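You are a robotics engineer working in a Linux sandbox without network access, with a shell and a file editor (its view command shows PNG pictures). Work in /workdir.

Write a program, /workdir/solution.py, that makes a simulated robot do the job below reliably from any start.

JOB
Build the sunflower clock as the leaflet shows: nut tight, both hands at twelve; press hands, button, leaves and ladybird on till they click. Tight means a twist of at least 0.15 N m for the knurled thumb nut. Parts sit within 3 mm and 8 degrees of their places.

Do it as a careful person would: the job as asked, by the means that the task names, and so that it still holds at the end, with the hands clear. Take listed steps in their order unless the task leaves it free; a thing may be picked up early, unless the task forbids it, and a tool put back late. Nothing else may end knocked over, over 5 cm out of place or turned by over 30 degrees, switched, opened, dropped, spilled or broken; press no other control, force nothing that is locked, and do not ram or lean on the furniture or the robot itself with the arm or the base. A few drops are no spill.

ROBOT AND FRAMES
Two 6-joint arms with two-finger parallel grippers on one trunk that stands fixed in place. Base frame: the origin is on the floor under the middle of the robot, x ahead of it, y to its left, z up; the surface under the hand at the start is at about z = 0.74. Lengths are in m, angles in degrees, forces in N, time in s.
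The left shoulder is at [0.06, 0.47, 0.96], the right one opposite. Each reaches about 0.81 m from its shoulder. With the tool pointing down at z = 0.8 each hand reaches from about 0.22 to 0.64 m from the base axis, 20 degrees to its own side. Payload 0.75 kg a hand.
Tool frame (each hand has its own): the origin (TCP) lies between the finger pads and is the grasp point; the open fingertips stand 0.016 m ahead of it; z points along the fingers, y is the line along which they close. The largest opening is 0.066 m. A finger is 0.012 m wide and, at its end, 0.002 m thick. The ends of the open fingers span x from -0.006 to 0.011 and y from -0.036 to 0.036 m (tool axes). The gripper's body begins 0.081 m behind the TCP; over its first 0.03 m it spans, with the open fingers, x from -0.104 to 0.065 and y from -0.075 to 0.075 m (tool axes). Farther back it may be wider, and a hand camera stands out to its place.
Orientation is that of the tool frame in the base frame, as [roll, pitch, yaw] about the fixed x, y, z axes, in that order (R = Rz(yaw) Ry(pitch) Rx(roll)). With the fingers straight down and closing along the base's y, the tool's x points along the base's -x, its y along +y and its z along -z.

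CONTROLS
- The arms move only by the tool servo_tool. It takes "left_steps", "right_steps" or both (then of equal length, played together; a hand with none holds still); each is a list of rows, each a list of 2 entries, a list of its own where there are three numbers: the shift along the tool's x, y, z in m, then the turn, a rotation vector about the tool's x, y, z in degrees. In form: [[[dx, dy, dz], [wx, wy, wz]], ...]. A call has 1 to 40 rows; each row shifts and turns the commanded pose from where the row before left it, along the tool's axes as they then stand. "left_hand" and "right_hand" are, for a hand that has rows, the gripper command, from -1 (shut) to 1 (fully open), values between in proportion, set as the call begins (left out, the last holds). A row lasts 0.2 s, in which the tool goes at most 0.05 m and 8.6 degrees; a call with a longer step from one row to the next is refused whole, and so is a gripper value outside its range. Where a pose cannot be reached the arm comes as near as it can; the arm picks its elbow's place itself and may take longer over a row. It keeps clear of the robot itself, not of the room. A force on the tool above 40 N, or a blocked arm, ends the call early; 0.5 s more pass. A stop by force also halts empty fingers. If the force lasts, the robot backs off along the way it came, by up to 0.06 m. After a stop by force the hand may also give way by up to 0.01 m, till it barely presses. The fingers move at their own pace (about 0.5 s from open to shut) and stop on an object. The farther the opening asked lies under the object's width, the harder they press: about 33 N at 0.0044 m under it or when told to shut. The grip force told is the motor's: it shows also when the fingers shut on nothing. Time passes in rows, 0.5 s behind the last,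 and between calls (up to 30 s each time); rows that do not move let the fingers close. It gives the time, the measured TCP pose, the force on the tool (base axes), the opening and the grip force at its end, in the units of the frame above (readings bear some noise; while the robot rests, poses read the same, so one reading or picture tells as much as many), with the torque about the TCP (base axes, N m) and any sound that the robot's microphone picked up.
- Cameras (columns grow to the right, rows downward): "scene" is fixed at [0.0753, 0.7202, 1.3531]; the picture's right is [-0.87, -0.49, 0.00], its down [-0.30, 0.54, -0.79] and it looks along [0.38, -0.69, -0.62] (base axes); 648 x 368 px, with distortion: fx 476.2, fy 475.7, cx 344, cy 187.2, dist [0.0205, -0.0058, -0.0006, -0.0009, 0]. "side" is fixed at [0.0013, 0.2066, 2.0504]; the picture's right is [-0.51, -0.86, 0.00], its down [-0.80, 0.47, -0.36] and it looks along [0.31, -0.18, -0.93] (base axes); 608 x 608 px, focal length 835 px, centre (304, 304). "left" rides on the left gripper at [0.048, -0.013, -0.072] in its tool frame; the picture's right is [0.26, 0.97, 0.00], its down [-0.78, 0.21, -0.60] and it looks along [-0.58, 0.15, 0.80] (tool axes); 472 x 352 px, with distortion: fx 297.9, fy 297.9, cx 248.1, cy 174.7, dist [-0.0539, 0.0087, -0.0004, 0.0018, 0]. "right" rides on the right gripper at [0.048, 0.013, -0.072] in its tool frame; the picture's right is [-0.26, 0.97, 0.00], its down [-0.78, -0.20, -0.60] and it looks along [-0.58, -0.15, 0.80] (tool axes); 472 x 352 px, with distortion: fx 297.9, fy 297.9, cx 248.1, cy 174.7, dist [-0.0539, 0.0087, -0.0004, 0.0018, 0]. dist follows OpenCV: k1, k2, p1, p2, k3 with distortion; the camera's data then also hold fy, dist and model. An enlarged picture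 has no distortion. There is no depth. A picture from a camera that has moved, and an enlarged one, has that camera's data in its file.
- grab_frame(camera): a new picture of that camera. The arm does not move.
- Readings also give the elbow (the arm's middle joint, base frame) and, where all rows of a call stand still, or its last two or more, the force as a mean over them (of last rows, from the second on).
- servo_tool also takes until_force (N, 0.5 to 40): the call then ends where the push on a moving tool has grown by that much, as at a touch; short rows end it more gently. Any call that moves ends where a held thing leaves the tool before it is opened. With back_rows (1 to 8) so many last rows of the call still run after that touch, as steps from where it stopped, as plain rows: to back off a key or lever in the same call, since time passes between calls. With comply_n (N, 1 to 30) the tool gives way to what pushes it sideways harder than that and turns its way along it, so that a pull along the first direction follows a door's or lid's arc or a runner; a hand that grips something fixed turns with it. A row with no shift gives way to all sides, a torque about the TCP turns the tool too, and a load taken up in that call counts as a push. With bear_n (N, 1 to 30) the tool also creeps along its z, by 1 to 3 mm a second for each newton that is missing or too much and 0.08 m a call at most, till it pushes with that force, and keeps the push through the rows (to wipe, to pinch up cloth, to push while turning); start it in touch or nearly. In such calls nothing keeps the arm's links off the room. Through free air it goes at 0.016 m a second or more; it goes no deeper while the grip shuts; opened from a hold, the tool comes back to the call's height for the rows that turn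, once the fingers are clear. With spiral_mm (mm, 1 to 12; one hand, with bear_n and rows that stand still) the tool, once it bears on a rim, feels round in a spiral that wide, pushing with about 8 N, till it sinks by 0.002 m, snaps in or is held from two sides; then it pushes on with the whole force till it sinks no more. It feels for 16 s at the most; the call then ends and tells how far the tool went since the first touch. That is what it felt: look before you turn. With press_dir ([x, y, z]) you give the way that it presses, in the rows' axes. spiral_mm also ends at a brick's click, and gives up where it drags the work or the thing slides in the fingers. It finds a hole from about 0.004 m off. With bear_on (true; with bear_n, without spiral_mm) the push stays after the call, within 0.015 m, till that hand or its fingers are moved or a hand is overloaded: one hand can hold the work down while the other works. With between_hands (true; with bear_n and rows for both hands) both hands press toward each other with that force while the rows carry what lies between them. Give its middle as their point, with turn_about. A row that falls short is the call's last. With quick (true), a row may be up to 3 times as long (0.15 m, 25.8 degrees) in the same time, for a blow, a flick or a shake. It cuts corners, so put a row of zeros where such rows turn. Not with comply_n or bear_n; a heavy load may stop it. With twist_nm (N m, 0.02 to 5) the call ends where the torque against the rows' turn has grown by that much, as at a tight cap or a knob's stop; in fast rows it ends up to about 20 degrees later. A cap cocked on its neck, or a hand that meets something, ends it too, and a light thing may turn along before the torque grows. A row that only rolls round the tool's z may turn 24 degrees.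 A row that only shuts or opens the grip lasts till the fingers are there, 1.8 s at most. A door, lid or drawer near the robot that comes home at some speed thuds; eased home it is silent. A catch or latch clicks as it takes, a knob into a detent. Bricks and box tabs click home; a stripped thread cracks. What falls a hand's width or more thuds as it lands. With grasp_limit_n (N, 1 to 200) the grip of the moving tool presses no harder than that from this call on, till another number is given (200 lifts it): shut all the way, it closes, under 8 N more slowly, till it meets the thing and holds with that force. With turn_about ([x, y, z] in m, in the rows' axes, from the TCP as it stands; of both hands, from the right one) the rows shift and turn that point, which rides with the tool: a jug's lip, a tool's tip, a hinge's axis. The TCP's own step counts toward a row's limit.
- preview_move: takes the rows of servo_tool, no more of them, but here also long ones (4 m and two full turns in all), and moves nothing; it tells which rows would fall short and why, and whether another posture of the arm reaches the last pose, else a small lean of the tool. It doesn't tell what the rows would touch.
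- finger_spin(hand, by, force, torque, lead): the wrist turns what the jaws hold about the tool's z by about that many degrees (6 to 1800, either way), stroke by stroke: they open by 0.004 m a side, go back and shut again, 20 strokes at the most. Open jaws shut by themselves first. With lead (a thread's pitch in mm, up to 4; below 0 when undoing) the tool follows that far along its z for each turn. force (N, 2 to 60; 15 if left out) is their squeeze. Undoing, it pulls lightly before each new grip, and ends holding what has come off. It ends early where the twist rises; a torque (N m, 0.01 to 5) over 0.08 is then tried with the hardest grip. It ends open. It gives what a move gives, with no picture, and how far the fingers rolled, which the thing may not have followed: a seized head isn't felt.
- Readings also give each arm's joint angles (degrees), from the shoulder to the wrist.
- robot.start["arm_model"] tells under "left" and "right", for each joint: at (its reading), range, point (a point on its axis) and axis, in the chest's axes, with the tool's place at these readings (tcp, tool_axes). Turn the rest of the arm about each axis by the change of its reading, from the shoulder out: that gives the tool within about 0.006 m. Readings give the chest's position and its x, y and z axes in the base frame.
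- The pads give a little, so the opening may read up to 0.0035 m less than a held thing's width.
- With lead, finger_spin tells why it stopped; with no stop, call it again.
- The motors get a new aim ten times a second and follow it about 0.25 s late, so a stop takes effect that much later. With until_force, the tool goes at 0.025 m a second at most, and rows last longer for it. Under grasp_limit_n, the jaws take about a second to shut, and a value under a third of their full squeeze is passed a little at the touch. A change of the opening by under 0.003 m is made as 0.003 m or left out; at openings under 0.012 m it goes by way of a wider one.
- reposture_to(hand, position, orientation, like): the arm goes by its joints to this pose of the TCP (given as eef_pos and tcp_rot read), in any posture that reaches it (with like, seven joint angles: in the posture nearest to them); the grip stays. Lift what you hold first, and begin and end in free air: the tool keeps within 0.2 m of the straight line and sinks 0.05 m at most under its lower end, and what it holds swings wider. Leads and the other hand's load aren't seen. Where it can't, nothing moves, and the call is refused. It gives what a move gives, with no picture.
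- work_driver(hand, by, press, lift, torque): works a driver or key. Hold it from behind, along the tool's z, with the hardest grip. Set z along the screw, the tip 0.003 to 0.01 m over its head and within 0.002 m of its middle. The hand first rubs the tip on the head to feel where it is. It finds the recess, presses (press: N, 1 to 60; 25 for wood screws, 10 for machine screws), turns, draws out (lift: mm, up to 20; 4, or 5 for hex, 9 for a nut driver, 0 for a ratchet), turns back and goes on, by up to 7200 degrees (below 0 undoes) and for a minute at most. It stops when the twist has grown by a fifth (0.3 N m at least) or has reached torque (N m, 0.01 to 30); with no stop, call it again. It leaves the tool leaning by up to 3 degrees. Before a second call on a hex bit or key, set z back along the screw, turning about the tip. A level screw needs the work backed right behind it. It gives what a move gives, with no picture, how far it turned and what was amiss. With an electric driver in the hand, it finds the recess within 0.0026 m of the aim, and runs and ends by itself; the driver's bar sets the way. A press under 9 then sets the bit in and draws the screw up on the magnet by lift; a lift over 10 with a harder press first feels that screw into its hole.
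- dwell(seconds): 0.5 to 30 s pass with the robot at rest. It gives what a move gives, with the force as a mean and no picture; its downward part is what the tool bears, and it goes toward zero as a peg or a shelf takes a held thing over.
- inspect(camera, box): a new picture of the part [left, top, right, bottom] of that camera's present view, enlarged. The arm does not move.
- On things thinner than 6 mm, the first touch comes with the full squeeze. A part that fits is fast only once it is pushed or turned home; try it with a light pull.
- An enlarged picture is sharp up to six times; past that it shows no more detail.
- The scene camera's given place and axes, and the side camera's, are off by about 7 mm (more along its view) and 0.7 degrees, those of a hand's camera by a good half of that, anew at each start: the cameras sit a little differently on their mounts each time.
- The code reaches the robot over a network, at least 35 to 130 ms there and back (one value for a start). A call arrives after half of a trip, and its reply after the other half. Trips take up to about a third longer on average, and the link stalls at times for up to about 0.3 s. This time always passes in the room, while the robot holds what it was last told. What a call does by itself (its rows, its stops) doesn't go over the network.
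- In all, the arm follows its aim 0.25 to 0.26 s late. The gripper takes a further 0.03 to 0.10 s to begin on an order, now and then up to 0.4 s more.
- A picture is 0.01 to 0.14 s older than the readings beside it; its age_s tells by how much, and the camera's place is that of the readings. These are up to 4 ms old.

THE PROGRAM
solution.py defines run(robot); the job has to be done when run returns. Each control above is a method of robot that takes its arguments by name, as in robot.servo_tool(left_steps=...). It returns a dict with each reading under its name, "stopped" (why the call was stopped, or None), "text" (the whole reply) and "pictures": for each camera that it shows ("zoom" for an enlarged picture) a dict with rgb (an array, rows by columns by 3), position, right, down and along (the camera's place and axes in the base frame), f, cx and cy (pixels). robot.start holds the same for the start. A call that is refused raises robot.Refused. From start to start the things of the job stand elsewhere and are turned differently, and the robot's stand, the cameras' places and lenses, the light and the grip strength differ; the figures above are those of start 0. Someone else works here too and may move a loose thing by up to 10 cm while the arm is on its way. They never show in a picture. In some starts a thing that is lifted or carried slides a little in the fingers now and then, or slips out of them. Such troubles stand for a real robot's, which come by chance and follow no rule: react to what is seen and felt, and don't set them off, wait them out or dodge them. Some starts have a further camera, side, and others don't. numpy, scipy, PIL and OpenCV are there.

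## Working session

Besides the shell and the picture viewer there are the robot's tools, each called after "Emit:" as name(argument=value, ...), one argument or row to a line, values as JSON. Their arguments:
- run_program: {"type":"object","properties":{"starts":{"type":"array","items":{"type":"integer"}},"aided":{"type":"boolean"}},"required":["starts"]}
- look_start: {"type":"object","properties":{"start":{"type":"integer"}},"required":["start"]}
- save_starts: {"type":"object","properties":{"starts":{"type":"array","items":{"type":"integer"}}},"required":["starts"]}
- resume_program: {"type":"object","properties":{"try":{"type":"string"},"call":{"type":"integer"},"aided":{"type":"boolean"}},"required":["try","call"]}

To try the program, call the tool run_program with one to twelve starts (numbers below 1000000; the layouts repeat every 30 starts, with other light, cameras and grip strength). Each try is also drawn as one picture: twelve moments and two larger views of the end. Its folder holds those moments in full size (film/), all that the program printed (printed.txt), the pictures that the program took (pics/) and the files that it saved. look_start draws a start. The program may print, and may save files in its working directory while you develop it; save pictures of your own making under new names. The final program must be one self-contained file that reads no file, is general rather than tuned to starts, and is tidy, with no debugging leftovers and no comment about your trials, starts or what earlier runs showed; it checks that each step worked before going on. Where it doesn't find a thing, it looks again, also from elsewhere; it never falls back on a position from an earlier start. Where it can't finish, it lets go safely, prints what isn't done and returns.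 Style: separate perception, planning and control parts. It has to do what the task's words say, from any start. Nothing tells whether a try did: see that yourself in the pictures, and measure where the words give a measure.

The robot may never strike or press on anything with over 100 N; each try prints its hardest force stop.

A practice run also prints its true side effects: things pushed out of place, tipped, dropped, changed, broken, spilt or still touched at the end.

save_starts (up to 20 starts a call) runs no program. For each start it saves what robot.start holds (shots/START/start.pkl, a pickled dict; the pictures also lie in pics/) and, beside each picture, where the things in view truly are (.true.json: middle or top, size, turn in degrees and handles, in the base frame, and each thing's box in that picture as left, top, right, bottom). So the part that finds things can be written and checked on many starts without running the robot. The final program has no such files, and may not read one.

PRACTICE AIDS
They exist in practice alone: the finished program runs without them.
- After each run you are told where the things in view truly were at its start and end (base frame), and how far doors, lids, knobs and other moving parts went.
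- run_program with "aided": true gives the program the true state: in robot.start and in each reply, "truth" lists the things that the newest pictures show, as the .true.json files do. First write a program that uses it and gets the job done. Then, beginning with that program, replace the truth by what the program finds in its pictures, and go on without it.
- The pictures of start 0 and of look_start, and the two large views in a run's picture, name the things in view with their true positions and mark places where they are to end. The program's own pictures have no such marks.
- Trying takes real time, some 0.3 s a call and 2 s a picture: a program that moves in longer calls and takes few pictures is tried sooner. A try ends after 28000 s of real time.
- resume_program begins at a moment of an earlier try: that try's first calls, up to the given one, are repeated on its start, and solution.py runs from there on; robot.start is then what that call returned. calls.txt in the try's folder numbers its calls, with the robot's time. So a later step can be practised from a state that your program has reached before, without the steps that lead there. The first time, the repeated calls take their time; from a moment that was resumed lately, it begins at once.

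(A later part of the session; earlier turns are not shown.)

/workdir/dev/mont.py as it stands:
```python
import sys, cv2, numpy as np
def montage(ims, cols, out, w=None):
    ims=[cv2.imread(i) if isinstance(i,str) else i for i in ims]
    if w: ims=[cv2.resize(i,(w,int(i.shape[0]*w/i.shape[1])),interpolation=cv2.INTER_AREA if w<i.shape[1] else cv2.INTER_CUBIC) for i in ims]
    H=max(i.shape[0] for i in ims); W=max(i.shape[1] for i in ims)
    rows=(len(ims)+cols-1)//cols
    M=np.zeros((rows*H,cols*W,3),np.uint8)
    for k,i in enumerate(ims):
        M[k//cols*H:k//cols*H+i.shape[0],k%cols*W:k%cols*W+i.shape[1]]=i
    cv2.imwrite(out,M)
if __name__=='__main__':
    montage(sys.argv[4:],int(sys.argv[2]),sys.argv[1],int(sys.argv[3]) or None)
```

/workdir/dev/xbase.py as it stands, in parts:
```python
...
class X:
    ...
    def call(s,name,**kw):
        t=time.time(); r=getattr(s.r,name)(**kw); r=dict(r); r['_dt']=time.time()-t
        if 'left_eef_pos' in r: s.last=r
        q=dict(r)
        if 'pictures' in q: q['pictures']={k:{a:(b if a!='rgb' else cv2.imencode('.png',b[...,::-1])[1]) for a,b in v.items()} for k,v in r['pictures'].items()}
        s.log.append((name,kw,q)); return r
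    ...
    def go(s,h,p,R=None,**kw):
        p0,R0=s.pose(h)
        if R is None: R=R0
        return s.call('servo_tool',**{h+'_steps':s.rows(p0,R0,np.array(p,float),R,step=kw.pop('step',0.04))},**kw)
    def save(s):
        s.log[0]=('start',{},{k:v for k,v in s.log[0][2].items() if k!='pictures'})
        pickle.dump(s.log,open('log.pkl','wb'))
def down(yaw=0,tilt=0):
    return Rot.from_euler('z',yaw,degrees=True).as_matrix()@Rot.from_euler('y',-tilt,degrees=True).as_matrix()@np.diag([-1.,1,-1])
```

```bash
cd /workdir; ls runs; d=$(ls -d runs/* | tail -1); ls $d $d/pics; cut -c1-220 $d/printed.txt
```

```text
002_start1
004_start0
005_start0
runs/005_start0:
calls.txt
film
film.png
log.pkl
pics
printed.txt
solution.py

runs/005_start0/pics:
000_left.json
000_left.png
000_right.json
000_right.png
000_scene.json
000_scene.png
000_side.json
000_side.png
047_left.json
047_left.png
048_zoom.json
048_zoom.png
051_left.json
051_left.png
053_left.json
053_left.png
056_left.json
056_left.png
058_left.json
058_left.png
clock: 1.6
left_eef_pos: [0.361, 0.1661, 0.8642]
left_tcp_rot: [-179.5, 0.5, -179.8]
left_contact_force: [0.6, -0.6, 1.8]
left_moment: [0.05, 0.08, 0.03]
left_finger_gap: 0.066
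left_gripper_force: 0.0
left_joint angles: [45.3, 21.9, 0.0, 98.7, 0.1, 58.8, 45.4]
left_elbow: [0.1779, 0.3509, 1.216]
right_eef_pos: [0.332, -0.117, 1.0021]
right_tcp_rot: [-179.3, -0.7, -179.8]
right_contact_force: [-0.2, 0.0, -0.5]
right_moment: [0.03, -0.02, 0.01]
right_finger_gap: 0.066
right_gripper_force: 0.1
right_joint angles: [52.3, 18.1, 0.0, 76.6, 0.2, 86.2, 52.0]
right_elbow: [0.1519, -0.3511, 1.2272]
left joints allow a turn about the tool's z of: [220.0, -130.0]
chest position: [-0.0001, -0.0, 0.9599]
chest axes: [[1.0, 0.0, 0.0], [0.0, 1.0, 0.0], [0.0, 0.0, 1.0]]
go 1.6 [0.361, 0.1661, 0.8642] [-179.5, 0.5, -179.8] [0.6, -0.6, 1.8] [45.3, 21.9, 0.0, 98.7, 0.1, 58.8, 45.4] None [] 0.53
zero 2.4 [0.3609, 0.1661, 0.8631] [-179.5, 0.5, -179.8] [-0.3, -1.4, 2.0] [45.3, 21.9, 0.0, 98.8, 0.1, 58.6, 45.4] None [] 0.28
zero 3.2 [0.3609, 0.1662, 0.8629] [-179.5, 0.4, -179.8] [0.1, -0.7, 3.2] [45.3, 22.0, 0.0, 98.8, 0.1, 58.6, 45.4] None [] 0.26
ax0 1 4.1 [0.3599, 0.1675, 0.8619] [-179.7, 0.3, -179.8] [1.3, -1.5, 1.5] [45.3, 22.0, 0.0, 99.0, 0.1, 58.6, 45.3] None [] 0.27
ax0 1 4.9 [0.3592, 0.1681, 0.861] [-179.8, 0.2, -179.8] [1.7, -1.3, -0.6] [45.2, 22.0, 0.0, 99.2, 0.1, 58.6, 45.3] None [] 0.29
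ax0 1 5.8 [0.3584, 0.1682, 0.8605] [-179.9, 0.1, -179.8] [2.8, -2.5, 0.0] [45.3, 22.0, 0.0, 99.3, 0.1, 58.6, 45.4] None [] 0.28
ax0 1 6.6 [0.3568, 0.1693, 0.8595] [179.9, -0.1, -179.8] [3.3, -2.8, -0.5] [45.3, 21.9, 0.0, 99.6, 0.1, 58.6, 45.4] None [] 0.56
ax0 1 7.4 [0.3562, 0.169, 0.8591] [179.9, -0.1, -179.9] [3.3, -2.7, 0.5] [45.5, 21.9, 0.0, 99.7, 0.1, 58.6, 45.5] None [] 0.27
ax0 1 8.2 [0.3548, 0.1697, 0.8579] [179.8, -0.2, -179.9] [3.4, -3.1, 0.0] [45.5, 21.9, 0.0, 100.0, 0.0, 58.4, 45.6] None [] 0.27
ax0 -1 9.1 [0.3547, 0.1697, 0.8579] [179.8, -0.2, -179.9] [1.4, -1.7, -1.3] [45.5, 21.9, 0.0, 100.0, 0.0, 58.4, 45.6] None [] 0.27
ax0 -1 9.9 [0.3547, 0.1697, 0.8579] [179.8, -0.2, -179.9] [0.5, -0.1, -1.2] [45.5, 21.9, 0.0, 100.0, 0.0, 58.4, 45.6] None [] 0.27
ax0 -1 10.7 [0.3548, 0.1696, 0.858] [179.8, -0.2, -179.9] [-0.6, -0.1, -0.8] [45.5, 21.9, 0.0, 100.0, 0.0, 58.4, 45.6] None [] 0.27
ax0 -1 11.6 [0.3549, 0.1695, 0.8581] [179.8, -0.2, -179.9] [-1.8, 1.1, 0.2] [45.5, 21.9, 0.0, 99.9, 0.0, 58.4, 45.6] None [] 0.26
ax0 -1 12.4 [0.3559, 0.1693, 0.8586] [179.9, -0.1, -179.9] [-1.7, 2.4, -0.6] [45.5, 21.9, 0.0, 99.8, 0.0, 58.4, 45.5] None [] 0.51
ax0 -1 13.2 [0.357, 0.169, 0.8597] [-180.0, 0.0, -179.9] [-2.4, 2.3, 0.1] [45.4, 21.9, 0.0, 99.6, 0.0, 58.6, 45.4] None [] 0.28
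ax1 1 14.0 [0.3576, 0.1694, 0.86] [-180.0, 0.0, -179.9] [-2.4, 1.6, -1.0] [45.3, 21.9, 0.0, 99.5, 0.0, 58.6, 45.3] None [] 0.26
ax1 1 14.9 [0.3584, 0.1701, 0.8599] [-180.0, 0.0, -179.9] [-0.9, 1.3, 0.0] [45.1, 21.9, 0.0, 99.5, 0.0, 58.6, 45.2] None [] 0.26
ax1 1 15.7 [0.3586, 0.1703, 0.8599] [-180.0, 0.0, -179.9] [0.7, -0.1, 0.5] [45.1, 21.9, 0.0, 99.5, 0.0, 58.6, 45.2] None [] 0.26
ax1 1 16.5 [0.3597, 0.1715, 0.8599] [-180.0, 0.0, -179.9] [1.0, -2.2, 0.8] [44.9, 21.9, 0.0, 99.5, 0.0, 58.6, 44.9] None [] 0.26
ax1 1 17.4 [0.3597, 0.1717, 0.8597] [-180.0, 0.0, -179.9] [3.0, -1.9, 0.4] [44.9, 21.9, 0.0, 99.6, 0.0, 58.6, 44.9] None [] 0.26
ax1 1 18.2 [0.36, 0.1728, 0.8592] [179.9, -0.1, -179.9] [3.1, -3.7, 0.0] [44.7, 21.9, 0.0, 99.7, 0.0, 58.6, 44.8] None [] 0.51
ax1 -1 19.0 [0.3599, 0.173, 0.8591] [179.9, -0.1, -179.9] [3.4, -2.5, 0.4] [44.7, 21.9, 0.0, 99.7, 0.0, 58.6, 44.8] None [] 0.26
ax1 -1 19.9 [0.3599, 0.173, 0.8591] [179.9, -0.1, -179.9] [2.3, -2.0, -0.4] [44.7, 21.9, 0.0, 99.8, 0.0, 58.5, 44.8] None [] 0.25
ax1 -1 20.7 [0.3598, 0.1731, 0.8591] [179.9, -0.1, -179.8] [0.1, 0.3, 0.1] [44.7, 21.9, 0.0, 99.8, 0.0, 58.5, 44.8] None [] 0.26
ax1 -1 21.5 [0.3598, 0.173, 0.8592] [179.9, -0.1, -179.9] [0.2, 0.1, -0.6] [44.7, 21.9, 0.0, 99.8, 0.0, 58.5, 44.8] None [] 0.26
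ax1 -1 22.4 [0.3589, 0.1718, 0.8593] [179.9, -0.1, -179.8] [-2.6, 3.0, -0.4] [44.9, 21.9, 0.0, 99.7, 0.0, 58.5, 45.1] None [] 0.26
ax1 -1 23.2 [0.3588, 0.1714, 0.8594] [179.9, 0.0, -179.9] [-2.7, 2.9, -0.7] [45.0, 21.9, 0.0, 99.7, 0.0, 58.5, 45.1] None [] 0.26
ax2 1 24.0 [0.359, 0.1713, 0.8595] [179.9, 0.0, -179.9] [-3.1, 3.1, -0.9] [45.0, 21.9, 0.0, 99.6, 0.0, 58.6, 45.1] None [] 0.49
ax2 1 25.0 [0.3589, 0.171, 0.8595] [-180.0, 0.0, -179.9] [-1.7, 2.7, 0.6] [45.0, 21.9, 0.0, 99.6, 0.0, 58.6, 45.1] None [] 0.28
ax2 1 25.8 [0.359, 0.1709, 0.8595] [-180.0, 0.0, -179.9] [-1.8, 2.1, 1.4] [45.0, 21.9, 0.0, 99.6, 0.0, 58.6, 45.1] None [] 0.25
ax2 1 26.6 [0.3595, 0.1705, 0.8586] [180.0, 0.1, -179.9] [-1.9, 1.9, 1.4] [45.0, 22.1, 0.0, 99.6, 0.0, 58.4, 45.1] None [] 0.27
ax2 1 27.4 [0.3602, 0.1695, 0.8583] [-179.8, 0.3, -179.9] [-0.6, 1.4, 2.4] [45.0, 22.1, 0.0, 99.5, 0.0, 58.0, 45.1] None [] 0.26
ax2 1 28.3 [0.3603, 0.1696, 0.8573] [-179.8, 0.2, -179.9] [-0.4, 1.4, 0.8] [45.0, 22.2, 0.0, 99.5, 0.0, 58.0, 45.1] None [] 0.26
ax2 -1 29.1 [0.3603, 0.1696, 0.8572] [-179.8, 0.2, -179.9] [-1.7, 2.2, 0.6] [45.0, 22.3, 0.0, 99.5, 0.0, 57.9, 45.1] None [] 0.49
ax2 -1 29.9 [0.3603, 0.1696, 0.8572] [-179.8, 0.2, -179.9] [-0.7, -0.4, -0.2] [45.0, 22.3, 0.0, 99.5, 0.0, 57.9, 45.1] None [] 0.27
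ax2 -1 30.8 [0.3602, 0.1697, 0.8572] [-179.9, 0.2, -179.9] [-1.3, 0.9, 0.2] [45.0, 22.3, 0.0, 99.5, 0.0, 58.0, 45.1] None [] 0.26
ax2 -1 31.6 [0.3598, 0.17, 0.8572] [-180.0, 0.1, -179.9] [-0.3, 0.3, -0.8] [45.0, 22.3, 0.0, 99.5, 0.0, 58.2, 45.1] None [] 0.26
ax2 -1 32.4 [0.3594, 0.1704, 0.8572] [179.9, 0.0, -179.9] [-1.3, 0.4, 0.0] [45.0, 22.3, 0.0, 99.5, 0.0, 58.3, 45.1] None [] 0.26
ax2 -1 33.3 [0.3591, 0.1707, 0.8573] [179.8, -0.1, -179.9] [0.6, -0.3, -1.1] [45.0, 22.3, 0.0, 99.5, 0.0, 58.4, 45.1] None [] 0.27
clock: 34.9
left_eef_pos: [0.3591, 0.1707, 0.8575]
left_tcp_rot: [179.8, -0.1, -179.9]
left_contact_force: [-0.9, 0.6, -1.4]
left_mean force: [-0.84, 1.18, -1.23]
left_moment: [-0.1, -0.11, 0.02]
left_finger_gap: 0.066
left_gripper_force: 0.1
left_joint angles: [45.0, 22.3, 0.0, 99.4, 0.0, 58.5, 45.1]
left_elbow: [0.1789, 0.351, 1.215]
right_eef_pos: [0.332, -0.1174, 1.0018]
right_tcp_rot: [-179.3, -0.8, -179.8]
right_contact_force: [-0.6, -0.6, -0.2]
right_mean force: [0.2, 0.09, 0.02]
right_moment: [0.02, -0.04, 0.0]
right_finger_gap: 0.066
right_gripper_force: 0.0
right_joint angles: [52.2, 18.1, 0.0, 76.7, 0.2, 86.3, 52.0]
right_elbow: [0.152, -0.3521, 1.2271]
chest position: [-0.0001, -0.0, 0.9599]
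chest axes: [[1.0, 0.0, 0.0], [0.0, 1.0, 0.0], [0.0, 0.0, 1.0]]
taken 0.44481849670410156
2.90 times; it has an f, cx and cy of its own 0.3728625774383545 dict_keys(['stopped', 'text', '2.90 times; it has an f, cx and cy of its own', 'truth', 'pictures', '_dt'])
{'stopped': None, 'text': 'left hand would fall short: row 1 (row 1: joint 2 at its end (1 is at the shoulder); short by 0.131 m and 0.0 degrees; no clear posture reaches the last pose from here)', 'left hand would fall 
0.5 0.05 0.1 36.3
0 0.033 0.1 37.5
-0.5 0.016 0.1 38.6
-1 0.0 25.8 39.6
```

```bash
cd /workdir; d=runs/005_start0/pics; python3 dev/mont.py tmp/m1.png 3 640 $d/047_left.png $d/048_zoom.png $d/051_left.png $d/053_left.png $d/056_left.png $d/058_left.png; cat $d/047_left.json $d/048_zoom.json
```

```text
{"position": [0.3106, 0.1574, 0.9307], "right": [-0.258, 0.9662, 0.005], "down": [0.7765, 0.2043, 0.5961], "along": [0.5749, 0.1577, -0.8029], "f": 297.9, "cx": 248.1, "cy": 174.7, "fy": 297.9, "dist": [-0.0539, 0.0087, -0.0004, 0.0018, 0], "model": "radial", "age_s": 0.023}{"position": [0.3107, 0.1574, 0.9307], "right": [-0.258, 0.9662, 0.005], "down": [0.7765, 0.2044, 0.5961], "along": [0.5749, 0.1576, -0.8029], "f": 865.1, "cx": 230.7, "cy": 189.0, "age_s": 0.03}
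```

View /workdir/tmp/m1.png

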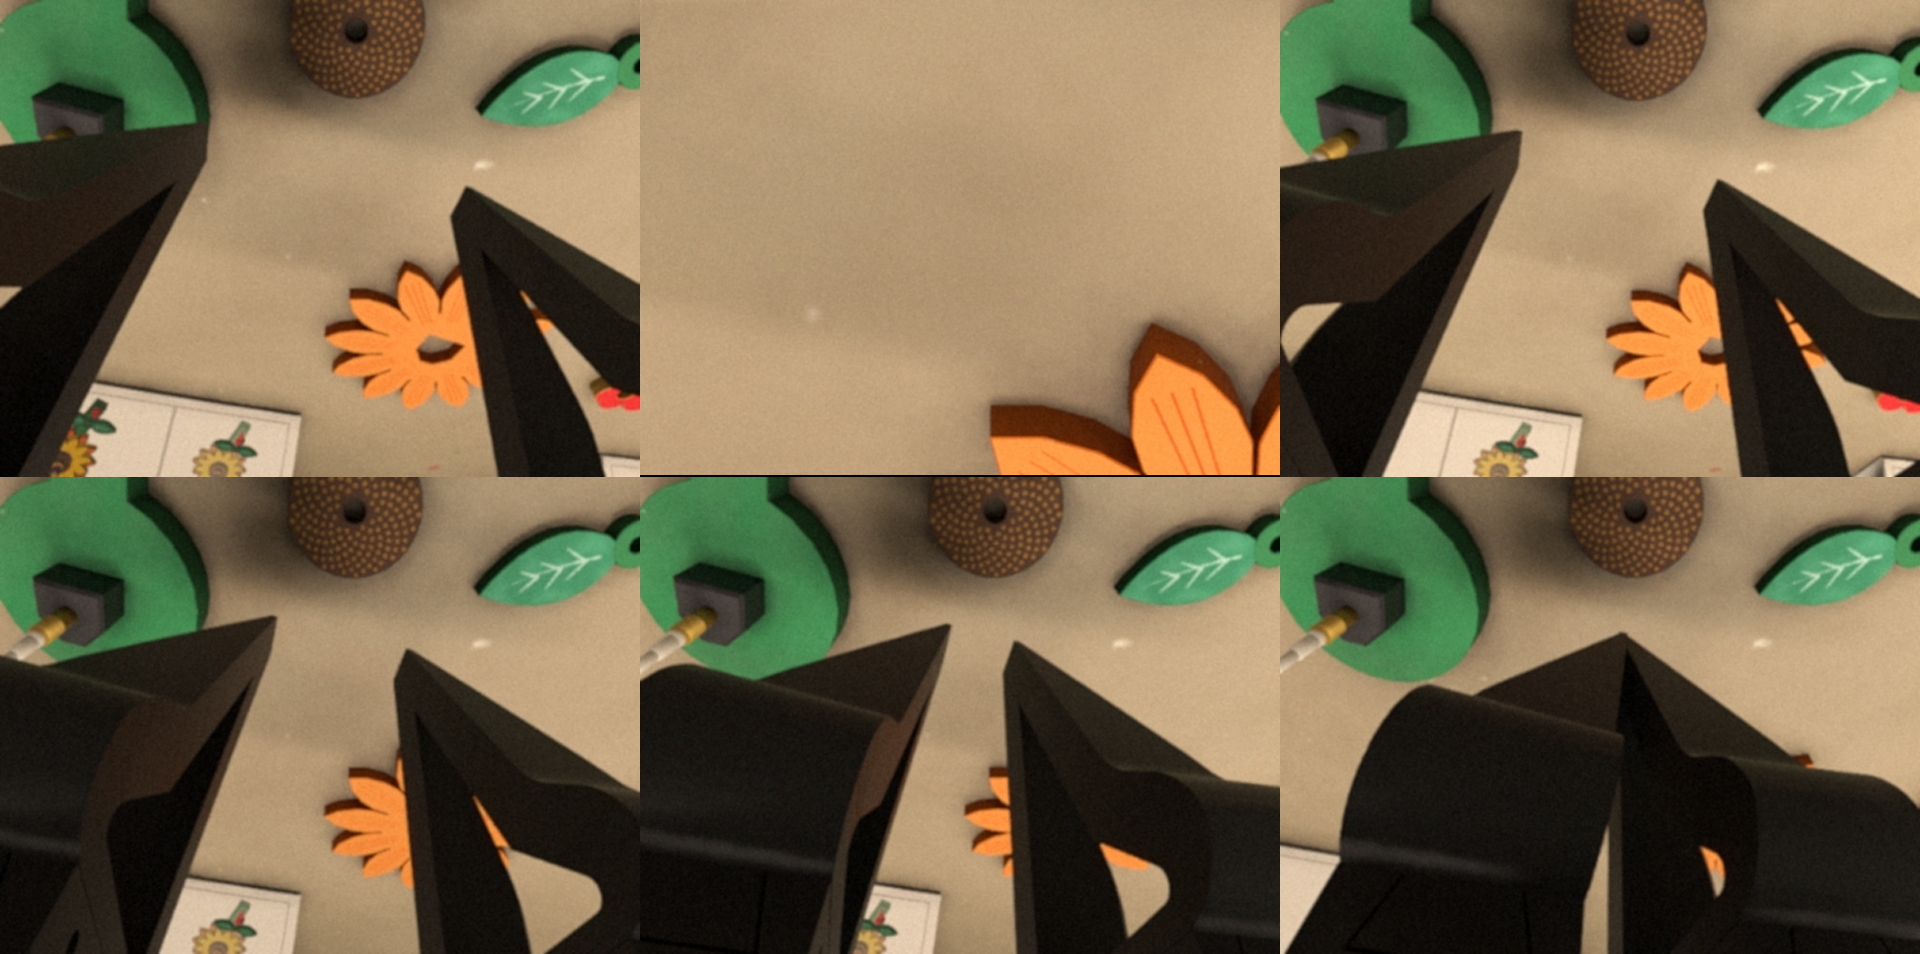

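View /workdir/runs/005_start0/film.png

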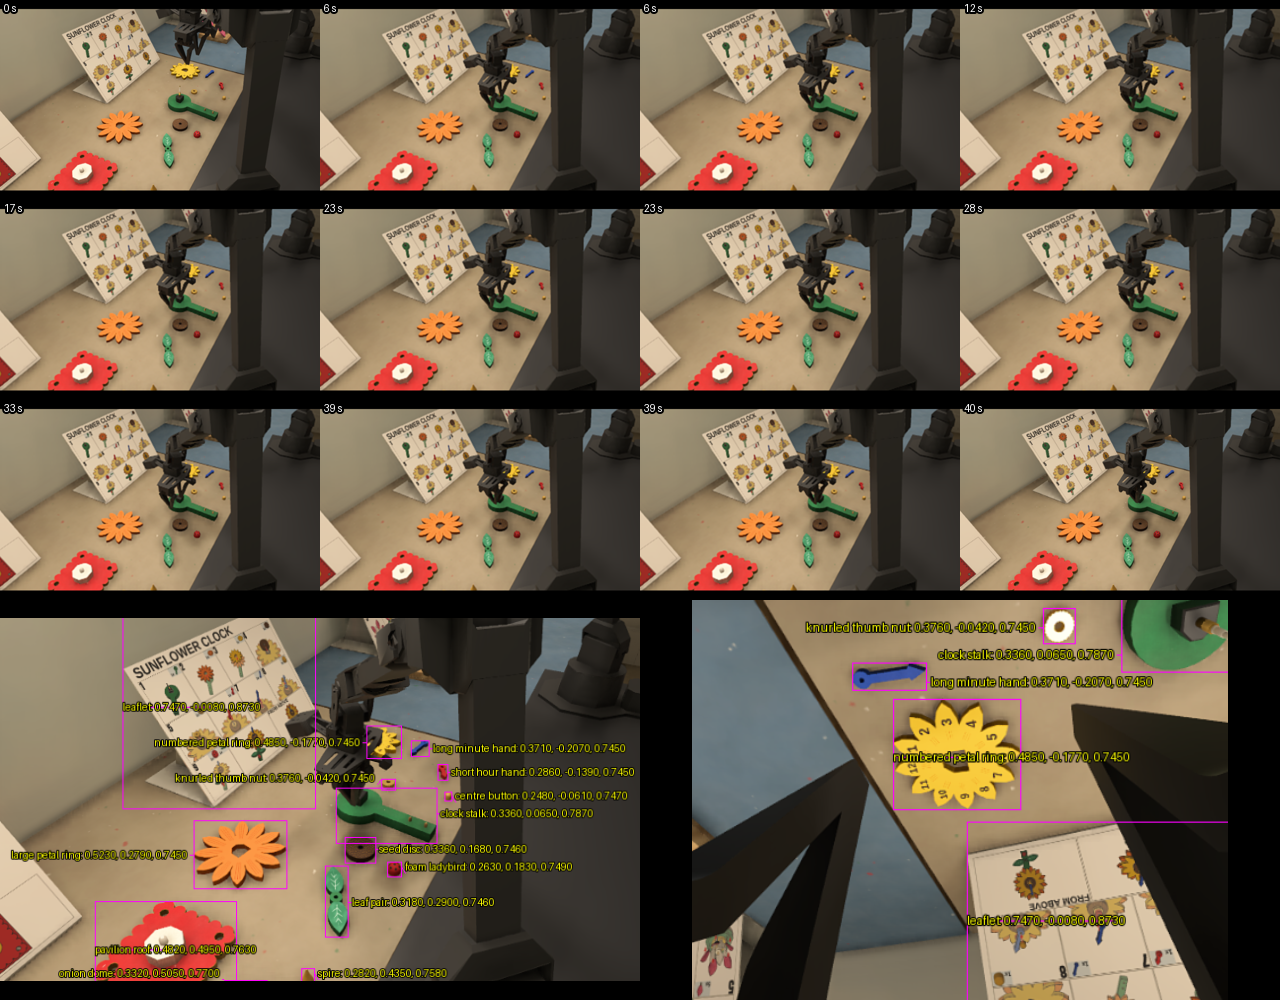

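```bash
cd /workdir; cat >> dev/xbase.py <<'E'
def proj(c,P):
    P=np.atleast_2d(P)-np.array(c['position']); x=P@np.array(c['right']); y=P@np.array(c['down']); z=P@np.array(c['along'])
    a,b=x/z,y/z; d=c.get('dist')
    if d is not None:
        r2=a*a+b*b; k=1+d[0]*r2+d[1]*r2*r2
        a,b=a*k+2*d[2]*a*b+d[3]*(r2+2*a*a), b*k+d[2]*(r2+2*b*b)+2*d[3]*a*b
    return np.c_[c['f']*a+c['cx'],c.get('fy',c['f'])*b+c['cy']]
def zbox(c,uv,z):
    H,W=c['rgb'].shape[:2]; w,h=W/z,H/z
    l=np.clip(uv[0]-w/2,0,W-w); t=np.clip(uv[1]-h/2,0,H-h)
    return [int(round(v)) for v in (l,t,l+w,t+h)]
E
cat > dev/e2.py <<'E'
def run(robot):
    x=X(robot)
    T={t['name']:t for t in robot.start['truth']}
    x.go('left',[0.30,0.50,1.08],down(-30)); x.go('right',[0.30,-0.50,1.08],down(30))
    for cam in ('scene','side'):
        r=x.call('grab_frame',camera=cam); c=r['pictures'][cam]
        for t in r['truth']: T[t['name']]=t
        for n,t in list(T.items())[:10]:
            uv=proj(c,t['centre'])[0]
            d=np.linalg.norm(np.array(t['centre'])-c['position']); px=max(t['size'])*c['f']/d*1.1+12
            z=min(6,c['rgb'].shape[0]/px)
            x.call('inspect',camera=cam,box=zbox(c,uv,z)); x.log[-1][1]['_name']=n
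    x.save()
E
cat dev/xbase.py dev/e2.py > solution.py
```

```text
(no output)
```

Emit:
run_program(
  starts=[0,3,7,8,10,14,22,27],
  aided=true,
)

```text
start 0: the program ran to its end; ended at 8 s after 24 calls; force stops 0; side effects: none; picture: runs/006_start0/film.png
truly, at the start (base frame, m): clock stalk middle [0.336, 0.065, 0.787], turned -93.0 degrees; large petal ring middle [0.523, 0.279, 0.745], turned -100.0 degrees; numbered petal ring middle [0.485, -0.177, 0.745], turned 172.0 degrees; seed disc middle [0.336, 0.168, 0.746], turned -102.0 degrees; knurled thumb nut middle [0.376, -0.042, 0.745], turned 170.0 degrees; short hour hand middle [0.286, -0.139, 0.745], turned 30.0 degrees; long minute hand middle [0.371, -0.207, 0.745], turned -9.0 degrees; centre button middle [0.248, -0.061, 0.747], turned 34.0 degrees; leaf pair middle [0.318, 0.29, 0.746], turned -66.0 degrees; foam ladybird middle [0.263, 0.183, 0.749], turned -142.0 degrees; spire middle [0.282, 0.435, 0.758], turned -90.0 degrees
truly, at the end (base frame, m): clock stalk middle [0.336, 0.065, 0.787], turned -93.0 degrees; large petal ring middle [0.523, 0.279, 0.745], turned -100.0 degrees; numbered petal ring middle [0.485, -0.177, 0.745], turned 172.0 degrees; seed disc middle [0.336, 0.168, 0.746], turned -102.0 degrees; knurled thumb nut middle [0.376, -0.042, 0.745], turned 170.0 degrees; short hour hand middle [0.286, -0.139, 0.745], turned 30.0 degrees; long minute hand middle [0.371, -0.207, 0.745], turned -9.0 degrees; centre button middle [0.248, -0.061, 0.747], turned 34.0 degrees; leaf pair middle [0.318, 0.29, 0.746], turned -66.0 degrees; foam ladybird middle [0.263, 0.183, 0.749], turned -142.0 degrees; onion dome middle [0.332, 0.505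, 0.77], turned -90.0 degrees; spire middle [0.282, 0.435, 0.758], turned -90.0 degrees; lotus petal middle [0.458, -0.599, 0.788], turned -90.0 degrees; lotus petal middle [0.458, -0.675, 0.788], turned -90.0 degrees; pavilion roof middle [0.482, 0.495, 0.763], turned -86.0 degrees; lotus petal middle [0.458, -0.751, 0.788], turned -90.0 degrees

start 3: the program ran to its end; ended at 7 s after 24 calls; force stops 0; side effects: none; picture: runs/006_start3/film.png
truly, at the start (base frame, m): clock stalk middle [0.373, 0.063, 0.787], turned -95.0 degrees; large petal ring middle [0.411, 0.26, 0.745], turned 81.0 degrees; numbered petal ring middle [0.491, -0.115, 0.745], turned 167.0 degrees; seed disc middle [0.554, 0.093, 0.746], turned 77.0 degrees; knurled thumb nut middle [0.347, -0.049, 0.745], turned -138.0 degrees; short hour hand middle [0.303, -0.127, 0.745], turned -10.0 degrees; long minute hand middle [0.291, -0.206, 0.745], turned 133.0 degrees; centre button middle [0.285, -0.028, 0.747], turned 41.0 degrees; leaf pair middle [0.238, 0.227, 0.746], turned -108.0 degrees; foam ladybird middle [0.302, 0.392, 0.749], turned 83.0 degrees; spire middle [0.282, 0.435, 0.758], turned -90.0 degrees
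truly, at the end (base frame, m): clock stalk middle [0.373, 0.063, 0.787], turned -95.0 degrees; large petal ring middle [0.411, 0.26, 0.745], turned 81.0 degrees; numbered petal ring middle [0.491, -0.115, 0.745], turned 167.0 degrees; seed disc middle [0.554, 0.093, 0.746], turned 77.0 degrees; knurled thumb nut middle [0.347, -0.049, 0.745], turned -138.0 degrees; short hour hand middle [0.303, -0.127, 0.745], turned -10.0 degrees; long minute hand middle [0.291, -0.206, 0.745], turned 133.0 degrees; centre button middle [0.285, -0.028, 0.747], turned 41.0 degrees; leaf pair middle [0.238, 0.227, 0.746], turned -108.0 degrees; foam ladybird middle [0.302, 0.392, 0.749], turned 83.0 degrees; onion dome middle [0.332, 0.505, 0.77], turned -90.0 degrees; lotus petal middle [0.458, -0.599, 0.788], turned -90.0 degrees; spire middle [0.282, 0.435, 0.758], turned -90.0 degrees; lotus petal middle [0.458, -0.675, 0.788], turned -90.0 degrees; pavilion roof middle [0.482, 0.495, 0.763], turned -86.0 degrees; lotus petal middle [0.458, -0.751, 0.788], turned -90.0 degrees

start 7: the program ran to its end; ended at 8 s after 24 calls; force stops 0; side effects: none; picture: runs/006_start7/film.png
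truly, at the start (base frame, m): clock stalk middle [0.348, 0.106, 0.787], turned -170.0 degrees; large petal ring middle [0.56, 0.266, 0.745], turned -20.0 degrees; numbered petal ring middle [0.602, -0.112, 0.745], turned -90.0 degrees; seed disc middle [0.618, 0.087, 0.746], turned -34.0 degrees; knurled thumb nut middle [0.477, -0.05, 0.745], turned -68.0 degrees; short hour hand middle [0.344, -0.04, 0.745], turned -55.0 degrees; long minute hand middle [0.458, -0.203, 0.745], turned 39.0 degrees; centre button middle [0.405, -0.108, 0.747], turned -128.0 degrees; leaf pair middle [0.348, 0.343, 0.746], turned -4.0 degrees; foam ladybird middle [0.464, 0.059, 0.749], turned -110.0 degrees; spire middle [0.332, 0.435, 0.758], turned -90.0 degrees; onion dome middle [0.382, 0.505, 0.77], turned -90.0 degrees; pavilion roof middle [0.532, 0.495, 0.763], turned -86.0 degrees
truly, at the end (base frame, m): clock stalk middle [0.348, 0.106, 0.787], turned -170.0 degrees; large petal ring middle [0.56, 0.266, 0.745], turned -20.0 degrees; numbered petal ring middle [0.602, -0.112, 0.745], turned -90.0 degrees; seed disc middle [0.618, 0.087, 0.746], turned -34.0 degrees; knurled thumb nut middle [0.477, -0.05, 0.745], turned -68.0 degrees; short hour hand middle [0.344, -0.04, 0.745], turned -55.0 degrees; long minute hand middle [0.458, -0.203, 0.745], turned 39.0 degrees; centre button middle [0.405, -0.108, 0.747], turned -128.0 degrees; leaf pair middle [0.348, 0.343, 0.746], turned -4.0 degrees; foam ladybird middle [0.464, 0.059, 0.749], turned -110.0 degrees; flower urn middle [0.337, 0.585, 0.776], turned -90.0 degrees; onion dome middle [0.382, 0.505, 0.77], turned -90.0 degrees; spire middle [0.332, 0.435, 0.758], turned -90.0 degrees; lotus petal middle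 [0.508, -0.599, 0.788], turned -90.0 degrees; lotus petal middle [0.508, -0.675, 0.788], turned -90.0 degrees; pavilion roof middle [0.532, 0.495, 0.763], turned -86.0 degrees

start 8: the program ran to its end; ended at 7 s after 24 calls; force stops 0; side effects: none; picture: runs/006_start8/film.png
truly, at the start (base frame, m): clock stalk middle [0.333, 0.072, 0.787], turned 96.0 degrees; large petal ring middle [0.53, 0.242, 0.745], turned -72.0 degrees; numbered petal ring middle [0.531, -0.153, 0.745], turned -174.0 degrees; seed disc middle [0.517, 0.086, 0.746], turned 32.0 degrees; knurled thumb nut middle [0.303, -0.045, 0.745], turned 1.0 degrees; short hour hand middle [0.352, -0.06, 0.745], turned -163.0 degrees; long minute hand middle [0.373, -0.17, 0.745], turned 132.0 degrees; centre button middle [0.614, 0.006, 0.747], turned 47.0 degrees; leaf pair middle [0.298, 0.291, 0.746], turned -29.0 degrees; foam ladybird middle [0.509, -0.027, 0.749], turned -62.0 degrees; spire middle [0.282, 0.435, 0.758], turned -90.0 degrees; onion dome middle [0.332, 0.505, 0.77], turned -90.0 degrees
truly, at the end (base frame, m): clock stalk middle [0.333, 0.072, 0.787], turned 96.0 degrees; large petal ring middle [0.53, 0.242, 0.745], turned -72.0 degrees; numbered petal ring middle [0.531, -0.153, 0.745], turned -174.0 degrees; seed disc middle [0.517, 0.086, 0.746], turned 32.0 degrees; knurled thumb nut middle [0.303, -0.045, 0.745], turned 1.0 degrees; short hour hand middle [0.352, -0.06, 0.745], turned -163.0 degrees; long minute hand middle [0.373, -0.17, 0.745], turned 132.0 degrees; centre button middle [0.614, 0.006, 0.747], turned 47.0 degrees; leaf pair middle [0.298, 0.291, 0.746], turned -29.0 degrees; foam ladybird middle [0.509, -0.027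, 0.749], turned -62.0 degrees; onion dome middle [0.332, 0.505, 0.77], turned -90.0 degrees; spire middle [0.282, 0.435, 0.758], turned -90.0 degrees; lotus petal middle [0.458, -0.599, 0.788], turned -90.0 degrees; lotus petal middle [0.458, -0.675, 0.788], turned -90.0 degrees; pavilion roof middle [0.482, 0.495, 0.763], turned -86.0 degrees; lotus petal middle [0.458, -0.751, 0.788], turned -90.0 degrees

start 10: the program ran to its end; ended at 7 s after 24 calls; force stops 0; side effects: none; picture: runs/006_start10/film.png
truly, at the start (base frame, m): clock stalk middle [0.439, 0.056, 0.787], turned -88.0 degrees; large petal ring middle [0.472, 0.261, 0.745], turned -175.0 degrees; numbered petal ring middle [0.53, -0.223, 0.745], turned 172.0 degrees; seed disc middle [0.264, 0.074, 0.746], turned 39.0 degrees; knurled thumb nut middle [0.449, -0.063, 0.745], turned -90.0 degrees; short hour hand middle [0.237, -0.11, 0.745], turned 114.0 degrees; long minute hand middle [0.39, -0.125, 0.745], turned 6.0 degrees; centre button middle [0.341, -0.07, 0.747], turned 38.0 degrees; leaf pair middle [0.309, 0.241, 0.746], turned 112.0 degrees; foam ladybird middle [0.58, 0.123, 0.749], turned 144.0 degrees; spire middle [0.282, 0.435, 0.758], turned -90.0 degrees; leaflet middle [0.742, -0.04, 0.873], turned -89.0 degrees
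truly, at the end (base frame, m): clock stalk middle [0.439, 0.056, 0.787], turned -88.0 degrees; large petal ring middle [0.472, 0.261, 0.745], turned -175.0 degrees; numbered petal ring middle [0.53, -0.223, 0.745], turned 172.0 degrees; seed disc middle [0.264, 0.074, 0.746], turned 39.0 degrees; knurled thumb nut middle [0.449, -0.063, 0.745], turned -90.0 degrees; short hour hand middle [0.237, -0.11, 0.745], turned 114.0 degrees; long minute hand middle [0.39, -0.125, 0.745], turned 6.0 degrees; centre button middle [0.341, -0.07, 0.747], turned 38.0 degrees; leaf pair middle [0.309, 0.241, 0.746], turned 112.0 degrees; foam ladybird middle [0.58, 0.123, 0.749], turned 144.0 degrees; onion dome middle [0.332, 0.505, 0.77], turned -90.0 degrees; spire middle [0.282, 0.435, 0.758], turned -90.0 degrees; lotus petal middle [0.458, -0.599, 0.788], turned -90.0 degrees; lotus petal middle [0.458, -0.675, 0.788], turned -90.0 degrees; pavilion roof middle [0.482, 0.495, 0.763], turned -86.0 degrees; lotus petal middle [0.458, -0.751, 0.788], turned -90.0 degrees

start 14: the program ran to its end; ended at 8 s after 24 calls; force stops 0; side effects: none; picture: runs/006_start14/film.png
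truly, at the start (base frame, m): clock stalk middle [0.374, 0.099, 0.787], turned 86.0 degrees; large petal ring middle [0.528, 0.341, 0.745], turned -96.0 degrees; numbered petal ring middle [0.507, -0.178, 0.745], turned 5.0 degrees; seed disc middle [0.372, 0.215, 0.746], turned -155.0 degrees; knurled thumb nut middle [0.466, -0.052, 0.745], turned -74.0 degrees; short hour hand middle [0.328, -0.038, 0.745], turned 104.0 degrees; long minute hand middle [0.314, -0.155, 0.745], turned 18.0 degrees; centre button middle [0.234, -0.013, 0.747], turned 159.0 degrees; leaf pair middle [0.256, 0.249, 0.746], turned -112.0 degrees; foam ladybird middle [0.494, 0.014, 0.749], turned 157.0 degrees
truly, at the end (base frame, m): clock stalk middle [0.374, 0.099, 0.787], turned 86.0 degrees; large petal ring middle [0.528, 0.341, 0.745], turned -96.0 degrees; numbered petal ring middle [0.507, -0.178, 0.745], turned 5.0 degrees; seed disc middle [0.372, 0.215, 0.746], turned -155.0 degrees; knurled thumb nut middle [0.466, -0.052, 0.745], turned -74.0 degrees; short hour hand middle [0.328, -0.038, 0.745], turned 104.0 degrees; long minute hand middle [0.314, -0.155, 0.745], turned 18.0 degrees; centre button middle [0.234, -0.013, 0.747], turned 159.0 degrees; leaf pair middle [0.256, 0.249, 0.746], turned -112.0 degrees; foam ladybird middle [0.494, 0.014, 0.749], turned 157.0 degrees; onion dome middle [0.332, 0.555, 0.77], turned -90.0 degrees; lotus petal middle [0.458, -0.549, 0.788], turned -90.0 degrees; spire middle [0.282, 0.485, 0.758], turned -90.0 degrees; lotus petal middle [0.458, -0.625, 0.788], turned -90.0 degrees; lotus petal middle [0.458, -0.701, 0.788], turned -90.0 degrees; pavilion roof middle [0.482, 0.545, 0.763], turned -86.0 degrees

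start 22: the program ran to its end; ended at 7 s after 24 calls; force stops 0; side effects: none; picture: runs/006_start22/film.png
truly, at the start (base frame, m): clock stalk middle [0.418, 0.078, 0.787], turned -15.0 degrees; large petal ring middle [0.376, 0.309, 0.745], turned -169.0 degrees; numbered petal ring middle [0.422, -0.157, 0.745], turned -178.0 degrees; seed disc middle [0.573, 0.315, 0.746], turned 120.0 degrees; knurled thumb nut middle [0.279, -0.055, 0.745], turned 174.0 degrees; short hour hand middle [0.2, -0.159, 0.745], turned 7.0 degrees; long minute hand middle [0.296, -0.221, 0.745], turned -169.0 degrees; centre button middle [0.521, 0.083, 0.747], turned -73.0 degrees; leaf pair middle [0.231, 0.246, 0.746], turned -80.0 degrees; foam ladybird middle [0.299, 0.137, 0.749], turned -146.0 degrees; leaflet middle [0.665, 0.007, 0.873], turned -91.0 degrees
truly, at the end (base frame, m): clock stalk middle [0.418, 0.078, 0.787], turned -15.0 degrees; large petal ring middle [0.376, 0.309, 0.745], turned -169.0 degrees; numbered petal ring middle [0.422, -0.157, 0.745], turned -178.0 degrees; seed disc middle [0.573, 0.315, 0.746], turned 120.0 degrees; knurled thumb nut middle [0.279, -0.055, 0.745], turned 174.0 degrees; short hour hand middle [0.2, -0.159, 0.745], turned 7.0 degrees; long minute hand middle [0.296, -0.221, 0.745], turned -169.0 degrees; centre button middle [0.521, 0.083, 0.747], turned -73.0 degrees; leaf pair middle [0.231, 0.246, 0.746], turned -80.0 degrees; foam ladybird middle [0.299, 0.137, 0.749], turned -146.0 degrees; onion dome middle [0.282, 0.505, 0.77], turned -90.0 degrees; lotus petal middle [0.408, -0.599, 0.788], turned -90.0 degrees; flower urn middle [0.237, 0.585, 0.776], turned -90.0 degrees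; spire middle [0.232, 0.435, 0.758], turned -90.0 degrees; lotus petal middle [0.408, -0.675, 0.788], turned -90.0 degrees; pavilion roof middle [0.432, 0.495, 0.763], turned -86.0 degrees

start 27: the program ran to its end; ended at 6 s after 24 calls; force stops 0; side effects: none; picture: runs/006_start27/film.png
truly, at the start (base frame, m): clock stalk middle [0.441, 0.001, 0.787], turned -4.0 degrees; large petal ring middle [0.526, 0.298, 0.745], turned 72.0 degrees; numbered petal ring middle [0.592, -0.165, 0.745], turned 84.0 degrees; seed disc middle [0.371, 0.159, 0.746], turned 104.0 degrees; knurled thumb nut middle [0.586, 0.058, 0.745], turned 0.0 degrees; short hour hand middle [0.336, -0.091, 0.745], turned -171.0 degrees; long minute hand middle [0.42, -0.222, 0.745], turned 177.0 degrees; centre button middle [0.45, 0.163, 0.747], turned -177.0 degrees; leaf pair middle [0.333, 0.364, 0.746], turned -171.0 degrees; foam ladybird middle [0.293, 0.039, 0.749], turned 42.0 degrees; spire middle [0.332, 0.435, 0.758], turned -90.0 degrees; onion dome middle [0.382, 0.505, 0.77], turned -90.0 degrees; pavilion roof middle [0.532, 0.495, 0.763], turned -86.0 degrees; flower urn middle [0.337, 0.585, 0.776], turned -90.0 degrees
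truly, at the end (base frame, m): clock stalk middle [0.441, 0.001, 0.787], turned -4.0 degrees; large petal ring middle [0.526, 0.298, 0.745], turned 72.0 degrees; numbered petal ring middle [0.592, -0.165, 0.745], turned 84.0 degrees; seed disc middle [0.371, 0.159, 0.746], turned 104.0 degrees; knurled thumb nut middle [0.586, 0.058, 0.745], turned 0.0 degrees; short hour hand middle [0.336, -0.091, 0.745], turned -171.0 degrees; long minute hand middle [0.42, -0.222, 0.745], turned 177.0 degrees; centre button middle [0.45, 0.163, 0.747], turned -177.0 degrees; leaf pair middle [0.333, 0.364, 0.746], turned -171.0 degrees; foam ladybird middle [0.293, 0.039, 0.749], turned 42.0 degrees; flower urn middle [0.337, 0.585, 0.776], turned -90.0 degrees; onion dome middle [0.382, 0.505, 0.77], turned -90.0 degrees; spire middle [0.332, 0.435, 0.758], turned -90.0 degrees; lotus petal middle [0.508, -0.599, 0.788], turned -90.0 degrees; lotus petal middle [0.508, -0.675, 0.788], turned -90.0 degrees; pavilion roof middle [0.532, 0.495, 0.763], turned -86.0 degrees
```

```bash
cd /workdir; ls runs
```

```text
002_start1
004_start0
005_start0
006_start0
006_start10
006_start14
006_start22
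006_start27
006_start3
006_start7
006_start8
```

```bash
cd /workdir; cat > dev/lg.py <<'E'
import pickle, cv2, numpy as np
def load(run):
    L=pickle.load(open(f'/workdir/runs/{run}/log.pkl','rb'))
    for n,kw,r in L:
        for c in r.get('pictures',{}).values():
            if c['rgb'].ndim<3: c['rgb']=cv2.imdecode(c['rgb'],1)[...,::-1].copy()
    return L
E
python3 - <<'E'
import sys; sys.path.insert(0,'dev')
from lg import *; from mont import montage
L=load('006_start10')
ims=[r['pictures']['zoom']['rgb'][...,::-1] for n,kw,r in L if n=='inspect' and kw['camera']=='side']
montage(ims[:9],3,'tmp/m1.png')
E
```

```text
(no output)
```

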